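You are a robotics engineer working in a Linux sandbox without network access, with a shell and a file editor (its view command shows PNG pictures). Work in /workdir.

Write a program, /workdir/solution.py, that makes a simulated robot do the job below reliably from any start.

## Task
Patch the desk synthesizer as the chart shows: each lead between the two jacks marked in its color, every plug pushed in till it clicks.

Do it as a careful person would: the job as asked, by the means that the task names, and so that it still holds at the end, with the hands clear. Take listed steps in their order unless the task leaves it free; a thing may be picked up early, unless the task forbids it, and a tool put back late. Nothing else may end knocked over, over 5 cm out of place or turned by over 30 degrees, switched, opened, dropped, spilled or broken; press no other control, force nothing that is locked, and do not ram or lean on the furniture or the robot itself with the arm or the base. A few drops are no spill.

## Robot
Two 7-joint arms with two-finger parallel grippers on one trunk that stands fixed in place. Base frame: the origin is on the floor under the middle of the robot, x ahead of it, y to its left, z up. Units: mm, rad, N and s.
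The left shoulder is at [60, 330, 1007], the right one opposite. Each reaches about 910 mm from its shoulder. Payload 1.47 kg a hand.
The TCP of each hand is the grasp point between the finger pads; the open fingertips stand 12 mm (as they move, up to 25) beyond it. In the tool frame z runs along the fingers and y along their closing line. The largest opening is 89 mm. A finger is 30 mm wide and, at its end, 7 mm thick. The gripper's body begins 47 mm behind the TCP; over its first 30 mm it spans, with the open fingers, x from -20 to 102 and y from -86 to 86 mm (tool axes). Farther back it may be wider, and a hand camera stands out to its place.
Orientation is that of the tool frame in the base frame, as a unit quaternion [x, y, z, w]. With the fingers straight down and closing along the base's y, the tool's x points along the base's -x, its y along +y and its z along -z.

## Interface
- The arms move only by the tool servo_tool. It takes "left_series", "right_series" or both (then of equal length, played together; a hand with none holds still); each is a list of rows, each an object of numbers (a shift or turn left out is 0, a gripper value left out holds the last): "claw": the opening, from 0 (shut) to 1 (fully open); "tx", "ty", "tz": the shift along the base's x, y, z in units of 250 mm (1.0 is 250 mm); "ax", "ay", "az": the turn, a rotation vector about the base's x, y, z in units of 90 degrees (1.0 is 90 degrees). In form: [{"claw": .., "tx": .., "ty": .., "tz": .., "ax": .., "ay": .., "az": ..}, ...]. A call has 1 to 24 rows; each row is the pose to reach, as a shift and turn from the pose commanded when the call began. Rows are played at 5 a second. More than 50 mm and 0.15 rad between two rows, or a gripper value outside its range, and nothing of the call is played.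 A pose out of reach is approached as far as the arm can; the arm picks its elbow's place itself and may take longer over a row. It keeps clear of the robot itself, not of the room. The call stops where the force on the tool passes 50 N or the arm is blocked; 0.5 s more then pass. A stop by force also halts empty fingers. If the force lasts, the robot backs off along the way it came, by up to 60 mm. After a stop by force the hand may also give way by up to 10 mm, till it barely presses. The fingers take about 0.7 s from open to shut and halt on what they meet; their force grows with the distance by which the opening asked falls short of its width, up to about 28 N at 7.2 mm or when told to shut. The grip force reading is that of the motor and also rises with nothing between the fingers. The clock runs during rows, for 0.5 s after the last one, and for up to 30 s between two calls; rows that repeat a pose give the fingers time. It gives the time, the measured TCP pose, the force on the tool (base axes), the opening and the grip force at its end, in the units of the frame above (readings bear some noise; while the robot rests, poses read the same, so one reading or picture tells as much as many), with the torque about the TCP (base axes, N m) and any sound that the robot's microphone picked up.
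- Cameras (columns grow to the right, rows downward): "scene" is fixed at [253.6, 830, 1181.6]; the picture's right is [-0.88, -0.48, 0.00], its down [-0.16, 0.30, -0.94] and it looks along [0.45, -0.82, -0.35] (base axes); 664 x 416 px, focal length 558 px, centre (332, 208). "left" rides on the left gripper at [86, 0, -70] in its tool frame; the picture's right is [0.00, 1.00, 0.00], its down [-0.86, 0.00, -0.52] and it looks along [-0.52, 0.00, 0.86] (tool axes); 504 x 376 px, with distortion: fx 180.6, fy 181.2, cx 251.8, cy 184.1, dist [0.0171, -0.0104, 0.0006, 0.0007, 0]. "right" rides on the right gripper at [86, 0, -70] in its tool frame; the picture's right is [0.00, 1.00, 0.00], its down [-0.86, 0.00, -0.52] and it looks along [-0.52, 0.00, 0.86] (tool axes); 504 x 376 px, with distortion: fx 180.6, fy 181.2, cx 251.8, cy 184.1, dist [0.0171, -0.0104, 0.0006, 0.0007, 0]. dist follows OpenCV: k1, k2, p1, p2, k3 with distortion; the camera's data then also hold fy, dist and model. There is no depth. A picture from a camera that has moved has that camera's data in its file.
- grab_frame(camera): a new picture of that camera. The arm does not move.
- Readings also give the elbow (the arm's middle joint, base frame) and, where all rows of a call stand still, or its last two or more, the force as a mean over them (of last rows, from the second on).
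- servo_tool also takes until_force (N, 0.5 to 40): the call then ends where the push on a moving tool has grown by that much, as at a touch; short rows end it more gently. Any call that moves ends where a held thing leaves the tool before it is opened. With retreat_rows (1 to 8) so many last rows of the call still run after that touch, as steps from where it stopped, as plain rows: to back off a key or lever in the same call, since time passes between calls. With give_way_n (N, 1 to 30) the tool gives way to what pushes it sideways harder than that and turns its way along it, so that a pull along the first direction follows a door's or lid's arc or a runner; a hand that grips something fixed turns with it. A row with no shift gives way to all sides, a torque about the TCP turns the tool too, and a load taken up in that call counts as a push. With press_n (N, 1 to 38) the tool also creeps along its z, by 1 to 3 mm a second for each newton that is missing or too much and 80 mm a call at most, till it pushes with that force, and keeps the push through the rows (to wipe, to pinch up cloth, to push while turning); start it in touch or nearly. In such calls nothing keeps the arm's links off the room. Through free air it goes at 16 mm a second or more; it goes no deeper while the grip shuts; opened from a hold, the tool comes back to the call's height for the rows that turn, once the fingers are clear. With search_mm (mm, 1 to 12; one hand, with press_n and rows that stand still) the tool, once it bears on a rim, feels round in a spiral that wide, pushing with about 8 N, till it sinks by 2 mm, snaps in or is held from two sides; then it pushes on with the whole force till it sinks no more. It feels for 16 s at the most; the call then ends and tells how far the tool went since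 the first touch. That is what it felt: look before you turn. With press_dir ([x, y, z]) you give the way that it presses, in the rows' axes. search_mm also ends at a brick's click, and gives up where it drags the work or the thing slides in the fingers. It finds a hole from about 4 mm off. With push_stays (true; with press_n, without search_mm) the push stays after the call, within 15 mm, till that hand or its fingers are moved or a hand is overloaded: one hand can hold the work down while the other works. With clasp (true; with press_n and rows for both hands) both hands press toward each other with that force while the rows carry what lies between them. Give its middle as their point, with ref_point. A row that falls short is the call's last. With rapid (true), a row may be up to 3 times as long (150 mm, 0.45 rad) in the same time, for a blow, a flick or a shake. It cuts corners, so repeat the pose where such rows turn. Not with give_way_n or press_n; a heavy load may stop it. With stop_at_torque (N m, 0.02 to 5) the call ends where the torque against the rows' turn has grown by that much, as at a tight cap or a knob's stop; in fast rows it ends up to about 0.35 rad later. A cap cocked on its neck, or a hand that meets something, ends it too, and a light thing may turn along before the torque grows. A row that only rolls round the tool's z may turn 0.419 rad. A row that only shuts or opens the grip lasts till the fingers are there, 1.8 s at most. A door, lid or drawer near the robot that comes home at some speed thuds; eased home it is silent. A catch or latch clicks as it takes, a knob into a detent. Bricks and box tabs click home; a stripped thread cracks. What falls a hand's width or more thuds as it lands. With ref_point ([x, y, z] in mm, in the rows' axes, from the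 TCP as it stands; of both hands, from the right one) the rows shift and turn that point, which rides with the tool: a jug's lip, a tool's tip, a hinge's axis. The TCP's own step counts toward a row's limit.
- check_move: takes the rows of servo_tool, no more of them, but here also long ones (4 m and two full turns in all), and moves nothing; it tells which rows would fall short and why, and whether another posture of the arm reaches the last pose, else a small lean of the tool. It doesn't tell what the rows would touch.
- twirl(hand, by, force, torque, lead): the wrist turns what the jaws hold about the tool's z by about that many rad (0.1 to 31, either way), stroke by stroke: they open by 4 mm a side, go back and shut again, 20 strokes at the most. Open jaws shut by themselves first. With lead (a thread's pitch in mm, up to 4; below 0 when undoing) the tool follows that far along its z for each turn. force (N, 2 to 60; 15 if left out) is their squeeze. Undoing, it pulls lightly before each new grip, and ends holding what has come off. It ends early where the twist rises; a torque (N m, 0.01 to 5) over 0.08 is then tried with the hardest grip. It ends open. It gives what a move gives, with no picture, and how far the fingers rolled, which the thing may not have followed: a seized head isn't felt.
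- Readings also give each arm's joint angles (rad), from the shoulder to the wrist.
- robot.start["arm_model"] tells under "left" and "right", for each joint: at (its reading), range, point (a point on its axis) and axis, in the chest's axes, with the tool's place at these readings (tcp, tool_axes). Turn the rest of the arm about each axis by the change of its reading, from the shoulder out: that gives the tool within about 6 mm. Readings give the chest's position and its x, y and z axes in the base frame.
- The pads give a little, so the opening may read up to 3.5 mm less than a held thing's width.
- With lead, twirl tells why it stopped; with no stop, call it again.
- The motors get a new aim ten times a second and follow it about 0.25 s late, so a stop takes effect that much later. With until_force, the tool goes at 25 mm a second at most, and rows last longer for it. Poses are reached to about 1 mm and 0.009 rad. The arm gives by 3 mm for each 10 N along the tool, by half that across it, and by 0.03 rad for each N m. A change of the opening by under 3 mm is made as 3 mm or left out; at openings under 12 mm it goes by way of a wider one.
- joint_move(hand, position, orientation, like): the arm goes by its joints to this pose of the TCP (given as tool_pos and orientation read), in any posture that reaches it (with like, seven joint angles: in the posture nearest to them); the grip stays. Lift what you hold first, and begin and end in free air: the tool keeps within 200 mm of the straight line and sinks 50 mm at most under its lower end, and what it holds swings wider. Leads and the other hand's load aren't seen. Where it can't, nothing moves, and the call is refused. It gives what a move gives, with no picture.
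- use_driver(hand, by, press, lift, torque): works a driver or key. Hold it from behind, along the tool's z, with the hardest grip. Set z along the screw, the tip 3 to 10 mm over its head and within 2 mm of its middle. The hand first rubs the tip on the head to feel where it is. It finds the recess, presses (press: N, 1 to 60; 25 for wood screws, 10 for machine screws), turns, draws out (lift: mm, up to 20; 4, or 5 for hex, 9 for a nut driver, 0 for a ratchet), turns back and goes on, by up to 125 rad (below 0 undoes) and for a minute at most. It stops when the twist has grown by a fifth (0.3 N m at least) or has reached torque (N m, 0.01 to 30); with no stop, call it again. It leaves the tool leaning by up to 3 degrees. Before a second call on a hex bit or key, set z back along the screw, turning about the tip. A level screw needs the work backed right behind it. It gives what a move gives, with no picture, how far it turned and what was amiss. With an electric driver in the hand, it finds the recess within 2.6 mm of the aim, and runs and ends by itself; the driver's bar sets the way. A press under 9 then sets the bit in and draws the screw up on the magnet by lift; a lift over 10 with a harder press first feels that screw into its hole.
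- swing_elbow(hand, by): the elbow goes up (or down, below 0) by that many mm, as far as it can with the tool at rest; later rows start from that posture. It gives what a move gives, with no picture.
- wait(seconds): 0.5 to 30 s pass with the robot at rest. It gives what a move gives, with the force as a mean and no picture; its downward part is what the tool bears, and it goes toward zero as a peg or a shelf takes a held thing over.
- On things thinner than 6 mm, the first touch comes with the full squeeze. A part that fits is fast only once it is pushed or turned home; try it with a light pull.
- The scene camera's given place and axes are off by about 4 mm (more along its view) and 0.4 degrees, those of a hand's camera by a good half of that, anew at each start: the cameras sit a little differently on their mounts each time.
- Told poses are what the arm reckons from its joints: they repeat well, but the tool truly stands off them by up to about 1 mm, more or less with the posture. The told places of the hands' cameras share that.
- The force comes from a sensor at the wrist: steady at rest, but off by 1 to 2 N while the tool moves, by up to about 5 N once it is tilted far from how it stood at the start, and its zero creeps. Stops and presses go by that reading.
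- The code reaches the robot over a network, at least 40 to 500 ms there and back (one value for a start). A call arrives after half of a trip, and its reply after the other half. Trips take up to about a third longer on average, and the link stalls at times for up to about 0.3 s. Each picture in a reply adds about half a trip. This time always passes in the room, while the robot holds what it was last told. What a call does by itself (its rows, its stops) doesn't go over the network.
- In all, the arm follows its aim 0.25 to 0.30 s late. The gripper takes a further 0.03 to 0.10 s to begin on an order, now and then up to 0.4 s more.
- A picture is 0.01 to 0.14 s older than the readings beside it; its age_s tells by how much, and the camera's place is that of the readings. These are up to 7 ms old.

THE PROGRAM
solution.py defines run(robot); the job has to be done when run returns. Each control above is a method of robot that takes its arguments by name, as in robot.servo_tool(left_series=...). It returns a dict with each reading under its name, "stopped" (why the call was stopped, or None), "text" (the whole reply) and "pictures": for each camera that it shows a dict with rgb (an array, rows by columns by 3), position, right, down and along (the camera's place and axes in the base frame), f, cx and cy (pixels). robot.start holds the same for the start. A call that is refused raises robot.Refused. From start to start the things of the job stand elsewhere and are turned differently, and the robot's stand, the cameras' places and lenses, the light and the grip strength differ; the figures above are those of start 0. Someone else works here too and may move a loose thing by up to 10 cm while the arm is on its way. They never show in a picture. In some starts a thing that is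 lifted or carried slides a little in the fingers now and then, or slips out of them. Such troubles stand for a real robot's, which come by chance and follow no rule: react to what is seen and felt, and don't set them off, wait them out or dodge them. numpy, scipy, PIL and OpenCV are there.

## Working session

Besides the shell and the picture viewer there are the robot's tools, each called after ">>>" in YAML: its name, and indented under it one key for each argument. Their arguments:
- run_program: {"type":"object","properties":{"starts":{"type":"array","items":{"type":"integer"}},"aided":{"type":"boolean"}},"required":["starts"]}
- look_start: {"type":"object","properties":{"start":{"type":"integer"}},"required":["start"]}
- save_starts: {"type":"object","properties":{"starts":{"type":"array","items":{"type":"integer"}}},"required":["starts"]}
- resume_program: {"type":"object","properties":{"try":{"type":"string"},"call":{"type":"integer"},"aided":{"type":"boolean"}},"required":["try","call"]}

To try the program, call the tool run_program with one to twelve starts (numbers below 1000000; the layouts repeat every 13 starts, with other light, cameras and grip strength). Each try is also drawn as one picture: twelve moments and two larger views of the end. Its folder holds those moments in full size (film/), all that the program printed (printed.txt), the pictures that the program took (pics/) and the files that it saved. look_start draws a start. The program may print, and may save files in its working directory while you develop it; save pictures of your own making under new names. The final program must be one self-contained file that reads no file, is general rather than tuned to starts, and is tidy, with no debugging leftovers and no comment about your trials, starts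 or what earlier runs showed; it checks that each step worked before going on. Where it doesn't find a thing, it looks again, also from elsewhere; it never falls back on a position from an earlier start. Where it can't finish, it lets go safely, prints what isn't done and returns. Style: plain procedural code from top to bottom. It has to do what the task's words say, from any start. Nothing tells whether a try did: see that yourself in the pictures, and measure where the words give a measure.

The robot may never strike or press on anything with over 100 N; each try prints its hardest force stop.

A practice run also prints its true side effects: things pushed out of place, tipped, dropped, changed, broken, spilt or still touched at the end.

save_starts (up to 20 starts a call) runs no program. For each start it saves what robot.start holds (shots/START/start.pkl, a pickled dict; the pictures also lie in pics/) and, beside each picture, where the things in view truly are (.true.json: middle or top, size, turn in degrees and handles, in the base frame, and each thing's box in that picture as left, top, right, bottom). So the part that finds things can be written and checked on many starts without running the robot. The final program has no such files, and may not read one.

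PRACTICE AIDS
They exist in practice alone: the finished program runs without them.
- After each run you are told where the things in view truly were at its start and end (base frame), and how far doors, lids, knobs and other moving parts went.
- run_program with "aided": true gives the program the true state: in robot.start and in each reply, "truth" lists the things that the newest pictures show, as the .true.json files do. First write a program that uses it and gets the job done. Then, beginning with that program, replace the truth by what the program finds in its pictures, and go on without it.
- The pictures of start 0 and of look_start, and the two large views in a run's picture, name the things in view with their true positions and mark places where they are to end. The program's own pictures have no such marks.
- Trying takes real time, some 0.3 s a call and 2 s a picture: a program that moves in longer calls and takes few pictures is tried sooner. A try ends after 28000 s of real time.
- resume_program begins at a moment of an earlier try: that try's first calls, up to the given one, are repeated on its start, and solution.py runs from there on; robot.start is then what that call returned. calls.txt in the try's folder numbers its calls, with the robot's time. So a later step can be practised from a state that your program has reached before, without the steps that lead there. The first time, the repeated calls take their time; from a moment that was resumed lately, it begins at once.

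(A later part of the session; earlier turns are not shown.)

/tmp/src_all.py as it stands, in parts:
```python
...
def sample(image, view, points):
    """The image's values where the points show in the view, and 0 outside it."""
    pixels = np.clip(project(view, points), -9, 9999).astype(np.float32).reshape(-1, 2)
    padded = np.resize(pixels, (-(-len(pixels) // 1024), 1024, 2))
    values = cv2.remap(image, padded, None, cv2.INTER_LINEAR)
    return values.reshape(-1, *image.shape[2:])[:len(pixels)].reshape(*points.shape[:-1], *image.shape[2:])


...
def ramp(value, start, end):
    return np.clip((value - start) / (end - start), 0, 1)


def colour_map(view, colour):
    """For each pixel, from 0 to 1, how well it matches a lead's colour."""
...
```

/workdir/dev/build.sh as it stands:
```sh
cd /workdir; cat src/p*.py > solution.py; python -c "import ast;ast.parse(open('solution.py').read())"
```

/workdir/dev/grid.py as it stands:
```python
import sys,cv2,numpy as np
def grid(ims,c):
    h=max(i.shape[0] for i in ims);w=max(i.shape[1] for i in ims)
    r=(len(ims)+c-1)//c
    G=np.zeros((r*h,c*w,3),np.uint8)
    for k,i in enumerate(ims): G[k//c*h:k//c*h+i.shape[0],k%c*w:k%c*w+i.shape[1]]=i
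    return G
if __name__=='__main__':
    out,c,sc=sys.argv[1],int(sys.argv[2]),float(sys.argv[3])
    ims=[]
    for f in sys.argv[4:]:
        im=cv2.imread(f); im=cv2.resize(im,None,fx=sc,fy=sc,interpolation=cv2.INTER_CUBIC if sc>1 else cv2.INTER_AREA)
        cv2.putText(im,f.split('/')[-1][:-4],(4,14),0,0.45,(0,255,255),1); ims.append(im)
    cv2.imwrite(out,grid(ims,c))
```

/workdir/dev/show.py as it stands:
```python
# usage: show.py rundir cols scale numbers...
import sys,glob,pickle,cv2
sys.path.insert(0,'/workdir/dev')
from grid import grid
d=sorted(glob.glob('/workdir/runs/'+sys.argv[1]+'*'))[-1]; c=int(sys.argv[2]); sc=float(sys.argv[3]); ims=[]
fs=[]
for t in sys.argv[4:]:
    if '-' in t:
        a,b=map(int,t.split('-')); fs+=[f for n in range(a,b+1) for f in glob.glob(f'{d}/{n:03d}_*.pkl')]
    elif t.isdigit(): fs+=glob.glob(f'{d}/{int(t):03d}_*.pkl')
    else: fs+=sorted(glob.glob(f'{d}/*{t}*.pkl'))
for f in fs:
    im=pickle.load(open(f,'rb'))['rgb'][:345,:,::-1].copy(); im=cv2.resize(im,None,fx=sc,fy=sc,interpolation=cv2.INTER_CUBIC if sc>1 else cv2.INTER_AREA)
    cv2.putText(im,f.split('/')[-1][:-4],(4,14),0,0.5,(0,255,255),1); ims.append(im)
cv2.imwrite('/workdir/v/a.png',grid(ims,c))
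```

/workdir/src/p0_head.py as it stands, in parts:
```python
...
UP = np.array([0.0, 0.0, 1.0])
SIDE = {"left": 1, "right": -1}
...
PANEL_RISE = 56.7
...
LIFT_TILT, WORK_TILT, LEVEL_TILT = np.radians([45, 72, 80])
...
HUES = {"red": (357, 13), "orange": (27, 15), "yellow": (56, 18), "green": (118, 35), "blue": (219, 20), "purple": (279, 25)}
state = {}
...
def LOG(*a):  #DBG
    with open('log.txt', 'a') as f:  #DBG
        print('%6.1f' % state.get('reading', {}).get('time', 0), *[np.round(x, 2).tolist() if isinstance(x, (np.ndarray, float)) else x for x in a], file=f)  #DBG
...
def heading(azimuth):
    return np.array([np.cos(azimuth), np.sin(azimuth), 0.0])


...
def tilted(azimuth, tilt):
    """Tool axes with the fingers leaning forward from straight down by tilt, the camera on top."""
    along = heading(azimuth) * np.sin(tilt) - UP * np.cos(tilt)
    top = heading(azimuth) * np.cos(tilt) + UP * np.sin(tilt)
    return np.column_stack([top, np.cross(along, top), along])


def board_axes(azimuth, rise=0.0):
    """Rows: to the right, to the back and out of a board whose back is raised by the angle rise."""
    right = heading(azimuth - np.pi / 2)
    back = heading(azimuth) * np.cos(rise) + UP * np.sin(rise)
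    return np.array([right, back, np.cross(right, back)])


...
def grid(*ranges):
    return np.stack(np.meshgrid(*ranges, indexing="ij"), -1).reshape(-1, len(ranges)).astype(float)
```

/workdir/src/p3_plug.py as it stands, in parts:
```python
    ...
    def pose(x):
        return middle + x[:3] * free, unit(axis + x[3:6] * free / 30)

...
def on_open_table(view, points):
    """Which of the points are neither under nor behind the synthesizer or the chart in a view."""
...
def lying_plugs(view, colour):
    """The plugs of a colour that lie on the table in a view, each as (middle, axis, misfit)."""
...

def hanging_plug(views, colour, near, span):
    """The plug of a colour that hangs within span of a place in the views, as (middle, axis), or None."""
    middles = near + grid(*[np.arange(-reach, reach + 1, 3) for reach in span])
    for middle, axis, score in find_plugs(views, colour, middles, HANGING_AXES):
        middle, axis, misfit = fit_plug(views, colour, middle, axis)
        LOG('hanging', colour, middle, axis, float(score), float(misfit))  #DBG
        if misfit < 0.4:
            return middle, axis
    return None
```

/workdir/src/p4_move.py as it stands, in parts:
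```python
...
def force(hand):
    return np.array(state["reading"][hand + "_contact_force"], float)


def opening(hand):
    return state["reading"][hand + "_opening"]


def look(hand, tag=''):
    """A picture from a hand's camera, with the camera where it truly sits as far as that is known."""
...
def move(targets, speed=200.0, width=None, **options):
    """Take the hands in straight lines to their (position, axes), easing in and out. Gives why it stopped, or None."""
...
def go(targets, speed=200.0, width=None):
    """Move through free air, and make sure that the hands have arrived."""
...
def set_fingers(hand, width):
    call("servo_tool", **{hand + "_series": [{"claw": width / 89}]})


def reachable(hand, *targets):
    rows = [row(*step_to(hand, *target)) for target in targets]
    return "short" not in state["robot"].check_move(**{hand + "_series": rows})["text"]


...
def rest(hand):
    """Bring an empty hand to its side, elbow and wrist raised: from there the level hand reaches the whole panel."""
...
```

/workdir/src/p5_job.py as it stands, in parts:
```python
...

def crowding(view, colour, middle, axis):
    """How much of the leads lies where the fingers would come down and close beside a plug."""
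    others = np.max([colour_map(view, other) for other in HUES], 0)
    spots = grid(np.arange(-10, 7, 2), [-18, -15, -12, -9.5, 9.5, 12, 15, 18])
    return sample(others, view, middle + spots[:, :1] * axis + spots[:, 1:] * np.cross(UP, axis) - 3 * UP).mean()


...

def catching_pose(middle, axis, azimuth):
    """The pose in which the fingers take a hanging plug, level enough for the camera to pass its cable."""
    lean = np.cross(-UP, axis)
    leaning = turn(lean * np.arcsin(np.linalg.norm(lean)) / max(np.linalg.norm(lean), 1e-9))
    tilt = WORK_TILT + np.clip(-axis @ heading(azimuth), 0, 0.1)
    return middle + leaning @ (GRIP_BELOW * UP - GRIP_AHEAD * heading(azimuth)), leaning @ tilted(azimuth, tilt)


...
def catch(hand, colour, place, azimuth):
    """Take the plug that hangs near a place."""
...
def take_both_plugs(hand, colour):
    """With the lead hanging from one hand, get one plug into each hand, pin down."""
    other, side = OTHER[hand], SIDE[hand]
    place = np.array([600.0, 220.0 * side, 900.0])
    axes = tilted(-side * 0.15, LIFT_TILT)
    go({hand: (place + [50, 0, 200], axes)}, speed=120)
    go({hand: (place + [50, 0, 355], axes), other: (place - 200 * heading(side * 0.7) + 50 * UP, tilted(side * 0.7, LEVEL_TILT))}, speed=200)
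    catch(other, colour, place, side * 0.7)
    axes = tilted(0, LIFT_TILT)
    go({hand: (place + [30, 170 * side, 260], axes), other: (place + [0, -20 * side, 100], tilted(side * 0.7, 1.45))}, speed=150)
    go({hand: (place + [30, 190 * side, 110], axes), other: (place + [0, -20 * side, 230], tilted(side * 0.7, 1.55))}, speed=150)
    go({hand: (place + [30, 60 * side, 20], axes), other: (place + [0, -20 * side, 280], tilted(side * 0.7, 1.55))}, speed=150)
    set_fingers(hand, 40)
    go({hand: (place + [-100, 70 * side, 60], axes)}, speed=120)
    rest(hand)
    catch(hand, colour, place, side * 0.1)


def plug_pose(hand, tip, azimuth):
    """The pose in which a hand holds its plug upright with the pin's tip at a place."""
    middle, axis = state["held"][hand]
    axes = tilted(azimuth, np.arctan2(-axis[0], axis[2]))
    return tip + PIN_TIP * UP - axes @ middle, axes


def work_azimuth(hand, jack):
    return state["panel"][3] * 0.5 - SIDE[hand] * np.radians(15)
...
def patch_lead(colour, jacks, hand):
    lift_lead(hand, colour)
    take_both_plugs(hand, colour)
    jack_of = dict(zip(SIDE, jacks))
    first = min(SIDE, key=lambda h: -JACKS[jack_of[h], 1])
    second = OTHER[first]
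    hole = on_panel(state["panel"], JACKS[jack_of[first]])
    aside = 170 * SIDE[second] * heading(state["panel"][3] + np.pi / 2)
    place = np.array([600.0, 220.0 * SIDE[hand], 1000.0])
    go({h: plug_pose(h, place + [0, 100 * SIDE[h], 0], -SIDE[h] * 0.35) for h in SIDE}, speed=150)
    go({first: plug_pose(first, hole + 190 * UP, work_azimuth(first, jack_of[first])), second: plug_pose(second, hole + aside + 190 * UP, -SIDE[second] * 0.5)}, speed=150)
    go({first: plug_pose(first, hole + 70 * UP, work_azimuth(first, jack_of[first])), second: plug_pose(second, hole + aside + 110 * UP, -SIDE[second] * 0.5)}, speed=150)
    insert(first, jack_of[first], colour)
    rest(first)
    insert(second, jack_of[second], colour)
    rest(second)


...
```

>>> run_program:
  starts: [0]

```text
start 0: the program crashed; ended at 123 s after 78 calls; force stops 1, the hardest at 55 N; side effects: sy blue lead a is still touched; sy blue lead b is still touched; sy blue lead is still touched; picture: runs/020_start0/film.png
truly, at the start (base frame, mm): red patch lead middle [697.0, 275.0, 743.0]; red plug middle [804.0, 279.0, 746.0], turned -99.0 degrees; red plug middle [798.0, 239.0, 746.0], turned -99.0 degrees; blue patch lead middle [739.0, -392.0, 743.0]; blue plug middle [829.0, -352.0, 746.0], turned -70.0 degrees; green patch lead middle [617.0, 174.0, 743.0]; green plug middle [713.0, 221.0, 746.0], turned -75.0 degrees; green plug middle [723.0, 182.0, 746.0], turned -75.0 degrees; yellow patch lead middle [617.0, -297.0, 743.0]; yellow plug middle [722.0, -319.0, 746.0], turned -91.0 degrees; orange patch lead middle [613.0, 339.0, 743.0]; orange plug middle [705.0, 393.0, 746.0], turned -70.0 degrees; orange plug middle [719.0, 356.0, 746.0], turned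 -70.0 degrees; purple patch lead middle [570.0, -378.0, 743.0]; purple plug middle [677.0, -369.0, 746.0], turned -96.0 degrees; purple plug middle [673.0, -409.0, 746.0], turned -96.0 degrees
truly, at the end (base frame, mm): red patch lead middle [697.0, 275.0, 743.0]; red plug middle [804.0, 279.0, 746.0], turned -99.0 degrees; red plug middle [798.0, 239.0, 746.0], turned -99.0 degrees; blue patch lead middle [554.0, -263.0, 1098.0]; blue plug middle [598.0, -298.0, 1021.0], turned 94.0 degrees; blue plug middle [583.0, -148.0, 1036.0], turned 156.0 degrees; green patch lead middle [617.0, 174.0, 743.0]; green plug middle [713.0, 221.0, 746.0], turned -75.0 degrees; green plug middle [723.0, 182.0, 746.0], turned -75.0 degrees; yellow patch lead middle [615.0, -294.0, 743.0]; yellow plug middle [723.0, -279.0, 746.0], turned -91.0 degrees; orange patch lead middle [613.0, 339.0, 743.0]; orange plug middle [705.0, 393.0, 746.0], turned -70.0 degrees; orange plug middle [719.0, 356.0, 746.0], turned -70.0 degrees; purple patch lead middle [570.0, -378.0, 743.0]; purple plug middle [677.0, -369.0, 746.0], turned -96.0 degrees
Traceback (most recent call last):
  File "solution.py", line 724, in run
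    patch_lead(colour, patch[colour], hand)
    ~~~~~~~~~~^^^^^^^^^^^^^^^^^^^^^^^^^^^^^
  File "solution.py", line 711, in patch_lead
    go({h: plug_pose(h, place + [0, 100 * SIDE[h], 0], -SIDE[h] * 0.35) for h in SIDE}, speed=150)
    ~~^^^^^^^^^^^^^^^^^^^^^^^^^^^^^^^^^^^^^^^^^^^^^^^^^^^^^^^^^^^^^^^^^^^^^^^^^^^^^^^^^^^^^^^^^^^^
  File "solution.py", line 475, in go
    raise Trouble("a hand could not get to its place")
<run_path>.Trouble: a hand could not get to its place
```

```bash
cd /workdir; cut -c1-200 $(ls -d runs/* | tail -1)/log.txt | grep -v look | tail -n +21| head -100
```

```text
  48.8 lying blue [([816.3, -314.7, 746.0], 19, 0.05, 1.0), ([828.0, -353.9, 746.0], -152, 0.16, 0.74)]
  52.7    ! servo_tool stopped in row 2 (right hand): the force on the tool changed by as much as was asked; the commanded pose now lies on the row's line, as far along as the tool got None
  52.7 touch [0.33, 0.32, 0.47] [0.5, 0.4, 0.9]
  53.8 touch [0.33, 0.42, 2.87] [0.1, 0.4, 0.1]
  54.8 picked 11.9
  57.6 picked 11.9
  72.6 hanging blue [594.77, -245.2, 901.42] [-0.09, 0.16, -0.98] 0.9 0.06
  79.9 hanging blue [594.77, -244.85, 901.14] [-0.08, 0.16, -0.98] 0.95 0.04
  84.6 caught 12.2 [-13.16, 0.01, 12.26] [-0.98, -0.0, 0.22]
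  99.5 rest right [0.792, 0.374, -0.892, 2.88, -0.112, -1.401, 0.291] [186.0, -261.0, 1268.1]
 106.3 hanging blue [590.56, -225.67, 878.51] [-0.33, -0.31, -0.89] 0.88 0.09
 113.1 hanging blue [590.42, -225.75, 877.9] [-0.36, -0.29, -0.89] 0.94 0.07
 118.5 caught 12.9 [-12.49, -0.12, 12.22] [-0.98, -0.0, 0.21]
 121.4 short [(array([13.51359645, 23.63428196, -6.20581937]), array([0.01092042, 0.01280221, 0.0441895 ])), (array([ -0.69780558, -16.77494688,   9.82183354]), array([ 0.0798138 , -0.02300969,  0.012
 122.8    ! servo_tool stopped in row 3 (left hand): the force on the tool passed its limit at 55 N (the readings are from after the stop); the commanded pose is now the measured one None
 122.8 short [(array([14.71359645, 27.03428196, -9.90581937]), array([0.01098846, 0.00963217, 0.05019813])), (array([  0.80219442, -21.97494688,   6.32183354]), array([ 0.04207476, -0.01951545,  0.004
```

```bash
cd /workdir; python dev/show.py 020 3 0.9 24-28;python dev/grid.py v/b.png 2 1 runs/020_start0/film/{10,11}*.png
```

```text
(no output)
```

View /workdir/v/a.png

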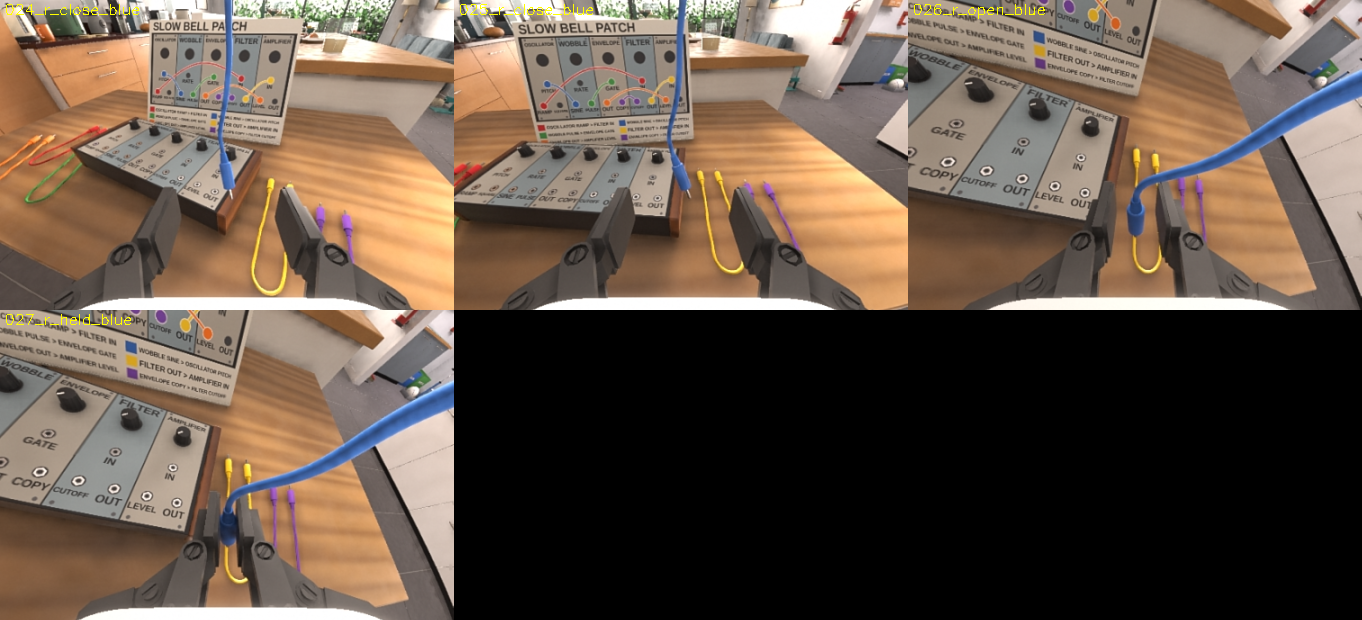

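View /workdir/runs/020_start0/film.png

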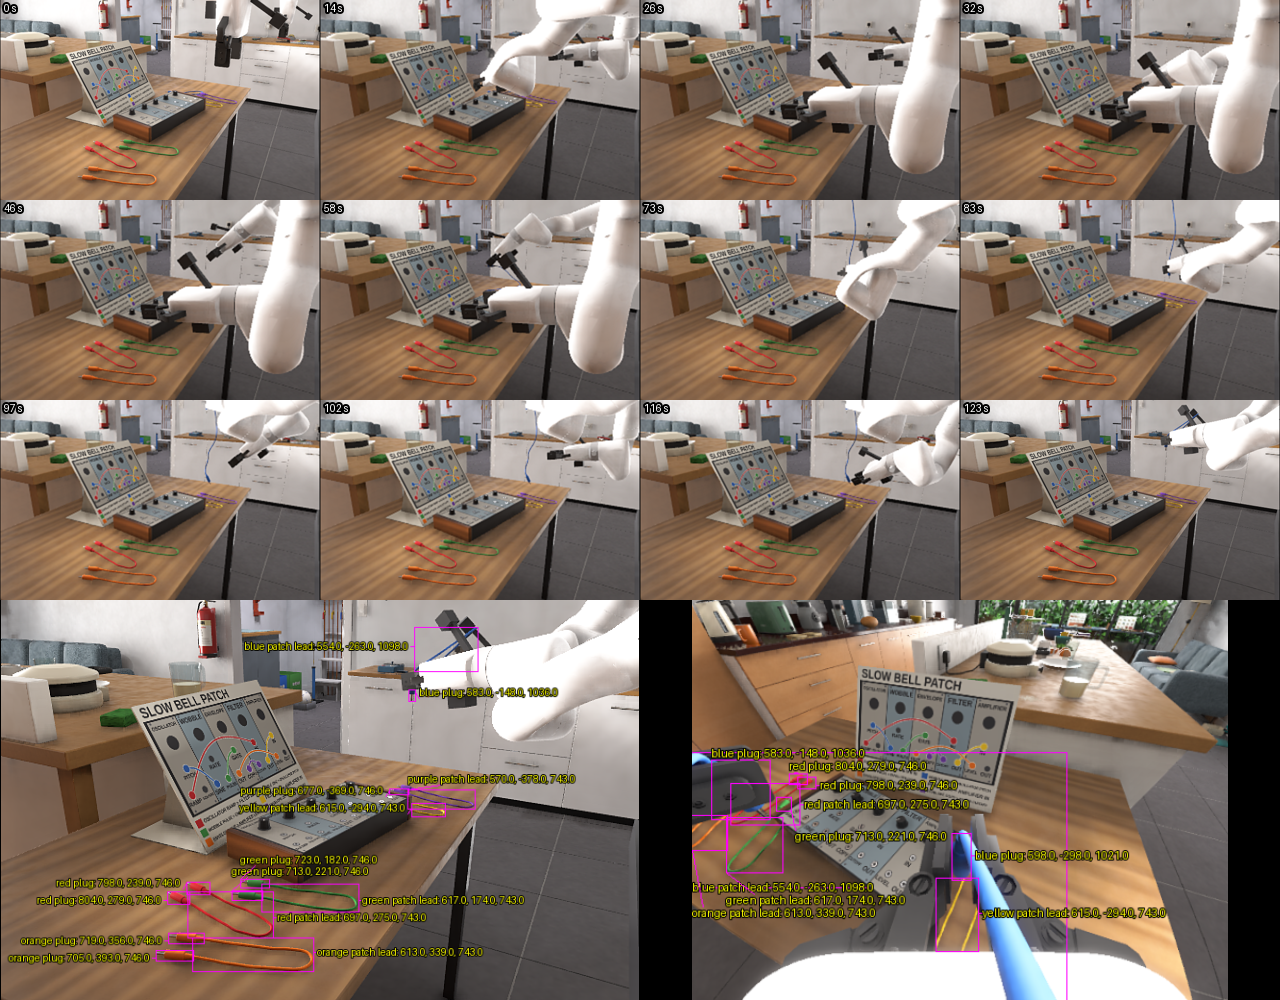

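```bash
cd /workdir; python - <<'E'
s=open('/workdir/src/p3_plug.py').read()
i=s.index('def hanging_plug')
s=s[:i]+'''def cable_holds(view, colour, spots):
    """Where among the spots a lead's cable lies free on the table: middles, directions and how good each is to pinch."""
    own = colour_map(view, colour)
    leads = np.max([colour_map(view, any_colour) for any_colour in HUES], 0)
    spots = spots[(sample(own, view, spots) > 0.4) & on_open_table(view, spots)]
    if not len(spots):
        return spots, spots, np.zeros(0)

    def mean(image, axis, lengths, widths):
        offsets = grid(lengths, widths) @ [axis, np.cross(UP, axis)]
        return sample(image, view, spots[:, None] + offsets).mean(1)

    axes = np.array([heading(angle) for angle in np.radians(np.arange(-90, 90, 5))])
    along = np.arange(-20, 21, 4)
    lines = np.array([mean(own, axis, along, [-1, 0, 1]) - mean(own, axis, along, [-4.5, 4.5]) for axis in axes])
    crowds = np.array([mean(leads, axis, along, [-18, -14, -10, -7, 7, 10, 14, 18]) for axis in axes])
    best = lines.argmax(0), np.arange(len(spots))
    return spots, axes[best[0]], lines[best] - 4 * crowds[best]


'''+s[i:]
open('/workdir/src/p3_plug.py','w').write(s)
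s=open('/workdir/src/p5_job.py').read()
i=s.index('def crowding'); j=s.index('def catching_pose')
s=s[:i]+'''def table_height():
    return state["panel"][2] - PANEL_RISE


def pinching_pose(spot, direction, tilt):
    """The pose in which the fingertips stand on the table on both sides of a cable."""
    axes = tilted(np.arctan2(direction[1], direction[0]), tilt)
    return np.append(spot[:2], table_height()) - 5 * direction - axes @ [-15, 0, 25], axes


def gap_to_case(points):
    """How far the points lie from the synthesizer, seen from above."""
    flat = (points - state["panel"][:3]) @ board_axes(state["panel"][3])[:2].T
    return np.linalg.norm(np.maximum(abs(flat) - [189, 87], 0), axis=-1)


def choose_hold(view, colour):
    """The best place to pinch a lead: free, clear of the case, and a hand's width from one of its plugs."""
    plugs = np.array([plug[0] for plug in lying_plugs(view, colour)])
    spots, directions, merits = cable_holds(view, colour, grid(np.arange(500, 900, 2), np.arange(-720, 721, 2), [table_height() + 2]))
    to_plug = np.linalg.norm(spots[:, None] - plugs, axis=2).min(1)
    merits = merits - np.maximum(abs(to_plug - 85) - 10, 0) / 80 - ramp(gap_to_case(spots), 70, 30)
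    best = merits.argmax()
    LOG('hold', spots[best], directions[best], merits[best], to_plug[best], gap_to_case(spots[best]))  #DBG
    return spots[best], directions[best]


def lift_lead(hand, colour):
    """Take a lead off the table by its cable."""
    go({hand: (np.array([610.0, 340.0 * SIDE[hand], 960.0]), tilted(0, LIFT_TILT))}, width=89)
    spot, direction = choose_hold(look(hand, 'table_' + colour), colour)
    for tilt in np.radians([4, 12, 22, 32, 45]):
        position, axes = pinching_pose(spot, direction, tilt)
        if reachable(hand, (position + 100 * UP, axes), (position, axes)):
            break
    go({hand: (position + 100 * UP, axes)}, width=24)
    go({hand: (position + 30 * UP, axes)})
    view = look(hand, 'near_' + colour)
    spots, directions, merits = cable_holds(view, colour, spot + grid(np.arange(-12, 13), np.arange(-12, 13), [0]))
    best = np.argmax(merits - abs((spots - spot) @ direction) / 100)
    LOG('near', np.degrees(tilt), spots[best], directions[best], merits[best])  #DBG
    position, axes = pinching_pose(spots[best], directions[best] * np.sign(directions[best] @ direction), tilt)
    go({hand: (position + 7 * UP, axes)}, width=16)
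    move({hand: (position - 4 * UP, axes)}, until_force=2)
    LOG('touch', pose(hand)[0] - position, force(hand))  #DBG
    set_fingers(hand, 0)
    LOG('picked', opening(hand), pose(hand)[0] - position, force(hand))  #DBG
    look(hand, 'pinch_' + colour)  #DBG
    go({hand: (position + 120 * UP, axes)}, speed=120)
    LOG('picked', opening(hand), state["reading"][hand + "_joint angles"])  #DBG


'''+s[j:]
i=s.index('    axes = tilted(-side * 0.15'); j=s.index('def plug_pose')
s=s[:i]+'''    axes = tilted(-side * 0.15, LIFT_TILT)
    go({hand: (place + [30, 0, 130], axes)}, speed=120)
    go({hand: (place + [30, 0, 290], axes), other: (place - 200 * heading(side * 0.7) + 50 * UP, tilted(side * 0.7, LEVEL_TILT))}, speed=200)
    catch(other, colour, place, side * 0.7)
    axes = tilted(0, LIFT_TILT)
    go({hand: (place + [50, 130 * side, 270], axes), other: (place + [0, -30 * side, 110], tilted(side * 0.7, 1.5))}, speed=150)
    go({hand: (place + [50, 150 * side, 190], axes), other: (place + [0, -30 * side, 280], tilted(side * 0.7, 1.55))}, speed=150)
    look(hand, 'letgo')  #DBG
    set_fingers(hand, 40)
    go({hand: (place + [-70, 150 * side, 190], axes)}, speed=120)
    rest(hand)
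    catch(hand, colour, place, side * 0.1)
    # Tip the camera away from the cable, then bring the upper hand down in an arc that keeps the cable ahead of both cameras.
    low = pose(hand)[0]
    go({hand: (low + [-30, 30 * side, 40], tilted(-side * 0.2, 1.55))}, speed=120)
    go({hand: (low + [-20, 60 * side, 80], tilted(-side * 0.3, 1.55)), other: (low + [10, -100 * side, 220], tilted(side * 0.6, 1.55))}, speed=150)
    go({hand: (low + [0, 60 * side, 120], tilted(-side * 0.35, 1.45)), other: (low + [0, -140 * side, 120], tilted(side * 0.45, 1.45))}, speed=150)
    look(hand, 'both_' + colour)  #DBG
    look(other, 'both_' + colour)  #DBG


'''+s[j:]
s=s.replace('''    place = np.array([600.0, 220.0 * SIDE[hand], 1000.0])
    go({h: plug_pose(h, place + [0, 100 * SIDE[h], 0], -SIDE[h] * 0.35) for h in SIDE}, speed=150)
''','')
open('/workdir/src/p5_job.py','w').write(s)
E
sh dev/build.sh
```

```text
(no output)
```

>>> run_program:
  starts: [0]

```text
start 0: the program crashed; ended at 247 s after 179 calls; force stops 0; side effects: sy green lead a is still touched; sy green lead b is still touched; picture: runs/021_start0/film.png
truly, at the start (base frame, mm): red patch lead middle [697.0, 275.0, 743.0]; red plug middle [804.0, 279.0, 746.0], turned -99.0 degrees; red plug middle [798.0, 239.0, 746.0], turned -99.0 degrees; blue patch lead middle [739.0, -392.0, 743.0]; blue plug middle [829.0, -352.0, 746.0], turned -70.0 degrees; green patch lead middle [617.0, 174.0, 743.0]; green plug middle [713.0, 221.0, 746.0], turned -75.0 degrees; green plug middle [723.0, 182.0, 746.0], turned -75.0 degrees; yellow patch lead middle [617.0, -297.0, 743.0]; yellow plug middle [722.0, -319.0, 746.0], turned -91.0 degrees; orange patch lead middle [613.0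, 339.0, 743.0]; orange plug middle [705.0, 393.0, 746.0], turned -70.0 degrees; orange plug middle [719.0, 356.0, 746.0], turned -70.0 degrees; purple patch lead middle [570.0, -378.0, 743.0]; purple plug middle [677.0, -369.0, 746.0], turned -96.0 degrees; purple plug middle [673.0, -409.0, 746.0], turned -96.0 degrees
truly, at the end (base frame, mm): red patch lead middle [697.0, 275.0, 743.0]; red plug middle [804.0, 279.0, 746.0], turned -99.0 degrees; red plug middle [798.0, 239.0, 746.0], turned -99.0 degrees; blue patch lead middle [664.0, 97.0, 875.0]; blue plug middle [674.0, 42.0, 808.0], turned 68.0 degrees; blue plug middle [726.0, 85.0, 808.0], turned 129.0 degrees; green patch lead middle [533.0, 206.0, 1093.0]; green plug middle [563.0, 270.0, 962.0], turned 36.0 degrees; green plug middle [597.0, 147.0, 1129.0], turned 170.0 degrees; orange patch lead middle [613.0, 339.0, 743.0]; orange plug middle [705.0, 393.0, 746.0], turned -70.0 degrees; orange plug middle [719.0, 356.0, 746.0], turned -70.0 degrees; oscillator knob middle [773.0, 77.0, 806.0], turned to 0.0 degrees (shut 0.0, open 270.0); wobble knob middle [762.0, 10.0, 806.0], turned to 0.0 degrees (shut 0.0, open 270.0); desk synthesizer middle [710.0, -50.0, 769.0], turned -100.0 degrees; envelope knob middle [750.0, -57.0, 806.0], turned to 0.0 degrees (shut 0.0, open 270.0)
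truly, parts that move: oscillator knob turns from 0 (shut) to 270 (open) degrees: 0 at the start, 0 to 0 on the way, 0 at the end; wobble knob turns from 0 (shut) to 270 (open) degrees: 0 at the start, 0 to 0 on the way, 0 at the end; envelope knob turns from 0 (shut) to 270 (open) degrees: 0 at the start, 0 to 0 on the way, 0 at the end
Traceback (most recent call last):
  File "solution.py", line 764, in run
    patch_lead(colour, patch[colour], hand)
    ~~~~~~~~~~^^^^^^^^^^^^^^^^^^^^^^^^^^^^^
  File "solution.py", line 746, in patch_lead
    take_both_plugs(hand, colour)
    ~~~~~~~~~~~~~~~^^^^^^^^^^^^^^
  File "solution.py", line 672, in take_both_plugs
    go({hand: (low + [-20, 60 * side, 80], tilted(-side * 0.3, 1.55)), other: (low + [10, -100 * side, 220], tilted(side * 0.6, 1.55))}, speed=150)
    ~~^^^^^^^^^^^^^^^^^^^^^^^^^^^^^^^^^^^^^^^^^^^^^^^^^^^^^^^^^^^^^^^^^^^^^^^^^^^^^^^^^^^^^^^^^^^^^^^^^^^^^^^^^^^^^^^^^^^^^^^^^^^^^^^^^^^^^^^^^^^^^
  File "solution.py", line 495, in go
    raise Trouble("a hand could not get to its place")
<run_path>.Trouble: a hand could not get to its place
```

```bash
cd /workdir; cut -c1-200 $(ls -d runs/* | tail -1)/log.txt | grep -v look | tail -n +20| head -100
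```

```text
  46.6 lying blue [([816.0, -313.9, 745.3], 20, 0.08, 0.93), ([829.3, -351.7, 745.3], 20, 0.09, 0.92)]
  46.6 hold [780.0, -328.0, 741.28] [0.91, 0.42, 0.0] -0.02 38.9 78.25
  53.0 near 4.0 [780.0, -329.0, 741.28] [0.91, 0.42, 0.0] 0.72438157
  55.5    ! servo_tool stopped in row 2 (right hand): the force on the tool changed by as much as was asked; the commanded pose now lies on the row's line, as far along as the tool got None
  55.5 touch [-0.35, 0.03, 1.43] [-0.4, 0.1, 0.8]
  56.5 picked 11.9 [-0.35, 0.13, 1.43] [-0.2, 0.1, 0.2]
  59.1 picked 11.9 [2.979, -1.283, -2.192, 0.389, -0.88, 1.559, -0.291]
  73.9 hanging blue [602.52, -233.37, 828.43] [-0.14, 0.27, -0.95] 0.89 0.12
  81.1 hanging blue [615.29, -232.11, 838.98] [-0.04, 0.19, -0.98] 0.91 0.04
  85.7 caught 12.9 [-12.36, -0.71, 13.21] [-0.98, -0.0, 0.21]
  97.6 rest right [0.754, 0.344, -0.846, 2.882, -0.106, -1.388, 0.264] [183.0, -268.0, 1271.0]
 104.3 hanging blue [593.97, -220.48, 902.83] [-0.15, -0.05, -0.99] 0.96 0.07
 111.0 hanging blue [593.6, -220.76, 902.76] [-0.15, -0.05, -0.99] 0.98 0.05
 115.9 caught 12.9 [-12.65, -0.3, 12.56] [-0.98, -0.0, 0.21]
 130.4 panel [710.56, -50.33, 795.98] -9.95 [-0.0, 0.0, 0.01] [-0.01, -0.01, 0.01] [0.0, 0.0, 0.0] [0.0, 0.0, 0.0] [8] 0.21
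 130.4 [0.815, 1.089, -0.618, 1.894, 0.019, -1.063, 0.546]
 130.4 hole [725.69, 85.1, 795.98] [-0.24, -0.05, 0.0] 8
 133.8 over [0.28, -0.32, 18.54]
 135.7 down [0.08, 0.28, 9.14] [-0.4, 0.9, 4.0]
 136.7 push [-0.02, 0.18, 6.54] [-0.8, 1.0, 5.2] [0.02, -0.0, 0.16]
 137.7 push [0.18, 0.38, 5.34] [-3.5, 0.9, 7.9] [0.12, 0.05, 0.25]
 138.8 push [-0.22, 0.28, 4.24] [-1.8, 0.7, 10.9] [0.26, 0.21, -0.27]
 139.8    ! servo_tool None snap
 139.8 push [-0.02, 0.38, 0.44] [-1.4, 0.2, 10.2] [-0.04, 0.08, 0.26]
 140.6 ease [0.08, 0.28, 0.34] [3.7, -0.7, 3.4]
 141.4 ease [0.18, 0.28, 0.44] [2.8, -1.0, 1.2]
 148.5 rest left [0.93, 0.454, -1.042, 2.876, -0.122, -1.412, 0.403] [187.0, 235.1, 1258.9]
 152.7 panel [710.57, -50.31, 795.96] -10.04 [-0.0, -0.0, 0.0] [-0.0, -0.0, -0.0] [-0.0, -0.06, -0.24] [-0.0, -0.0, 0.0] [6] 0.13
 152.7 [1.253, 1.164, -0.641, 1.775, 0.75, -0.749, 0.248]
 152.7 hole [673.69, 42.54, 795.96] [-0.05, -0.02, -0.02] 6
 156.2 over [-0.84, 0.53, 18.11]
 158.1 down [-0.04, -0.07, 9.71] [-1.7, -0.4, 4.3]
 159.1 push [0.16, 0.13, 5.71] [-1.8, -0.7, 4.9] [0.0, 0.0, 0.0]
 160.1 push [-0.04, 0.03, 5.41] [-1.3, -0.6, 8.2] [-0.12, 0.31, -0.07]
 161.1 push [-0.14, -0.07, 5.01] [-2.4, -1.1, 11.3] [-0.22, 0.47, -0.15]
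 162.2 push [-0.04, 0.13, 4.01] [-3.6, -2.0, 14.8] [0.09, 0.42, 0.4]
 163.2 push [0.16, -0.07, 3.61] [-3.0, -1.5, 17.6] [-0.19, 0.15, -0.14]
 164.2    ! servo_tool None snap
 164.2 push [0.06, 0.03, -0.49] [-0.3, -0.3, 16.6] [0.0, 0.0, 0.0]
 165.1 ease [0.26, 0.13, -0.49] [4.3, 2.3, 6.4]
 165.9 ease [0.36, 0.13, -0.39] [5.6, 2.9, 2.4]
 166.7 ease [0.46, 0.23, -0.29] [2.4, 1.4, 1.7]
 174.5 rest right [0.941, 0.452, -1.059, 2.876, -0.141, -1.407, 0.398] [185.9, -235.1, 1259.1]
 177.0 lying green [([713.8, 221.6, 745.3], 14, 0.13, 0.96), ([724.1, 183.0, 745.3], 15, 0.15, 0.95)]
 177.0 hold [664.0, 208.0, 741.28] [0.98, 0.17, 0.0] 0.13 51.73 57.35
 181.6 near 4.0 [664.0, 208.0, 741.28] [0.97, 0.26, 0.0] 0.9109764
 184.3    ! servo_tool stopped in row 2 (left hand): the force on the tool changed by as much as was asked; the commanded pose now lies on the row's line, as far along as the tool got None
 184.3 touch [0.96, 0.57, 0.93] [-0.5, 0.1, 1.0]
 185.3 picked 3.1 [0.86, 0.57, 0.83] [-0.2, -0.2, 0.4]
 187.9 picked 3.1 [0.709, 0.646, -0.661, 1.534, 0.407, 1.042, 0.225]
 201.5 hanging green [617.77, 221.1, 860.51] [0.06, 0.08, -0.99] 0.85 0.05
 208.3 hanging green [616.33, 220.16, 861.81] [0.03, 0.02, -1.0] 0.95 0.05
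 212.8 caught 11.9 [-11.31, -0.46, 13.84] [-0.95, -0.0, 0.31]
 224.5 rest left [0.784, 0.36, -0.876, 2.882, -0.106, -1.391, 0.279] [183.8, 264.1, 1270.0]
 231.7 hanging green [577.34, 232.0, 900.65] [0.03, 0.17, -0.98] 0.79 0.15
 238.4 hanging green [584.69, 230.39, 896.95] [0.1, 0.16, -0.98] 0.9 0.04
 242.7 caught 11.9 [-11.07, -0.03, 14.64] [-0.95, 0.0, 0.3]
 246.5 short [(array([ 4.2, 14.7, 18.8]), array([-0.00405254,  0.00288512, -0.04615481])), (array([ -4.9, -16.2, -12.8]), array([-0.00386236,  0.00026448, -0.02960913]))] [[1.222, 2.056, -1.621, 2.676
 247.3 short [(array([ 3.2, 13.7, 18.1]), array([-0.00408239,  0.00289006, -0.04896039])), (array([ -3. , -12.6,  -9.2]), array([ 0.00027933,  0.00157666, -0.01936378]))] [[1.216, 2.053, -1.627, 2.674
```

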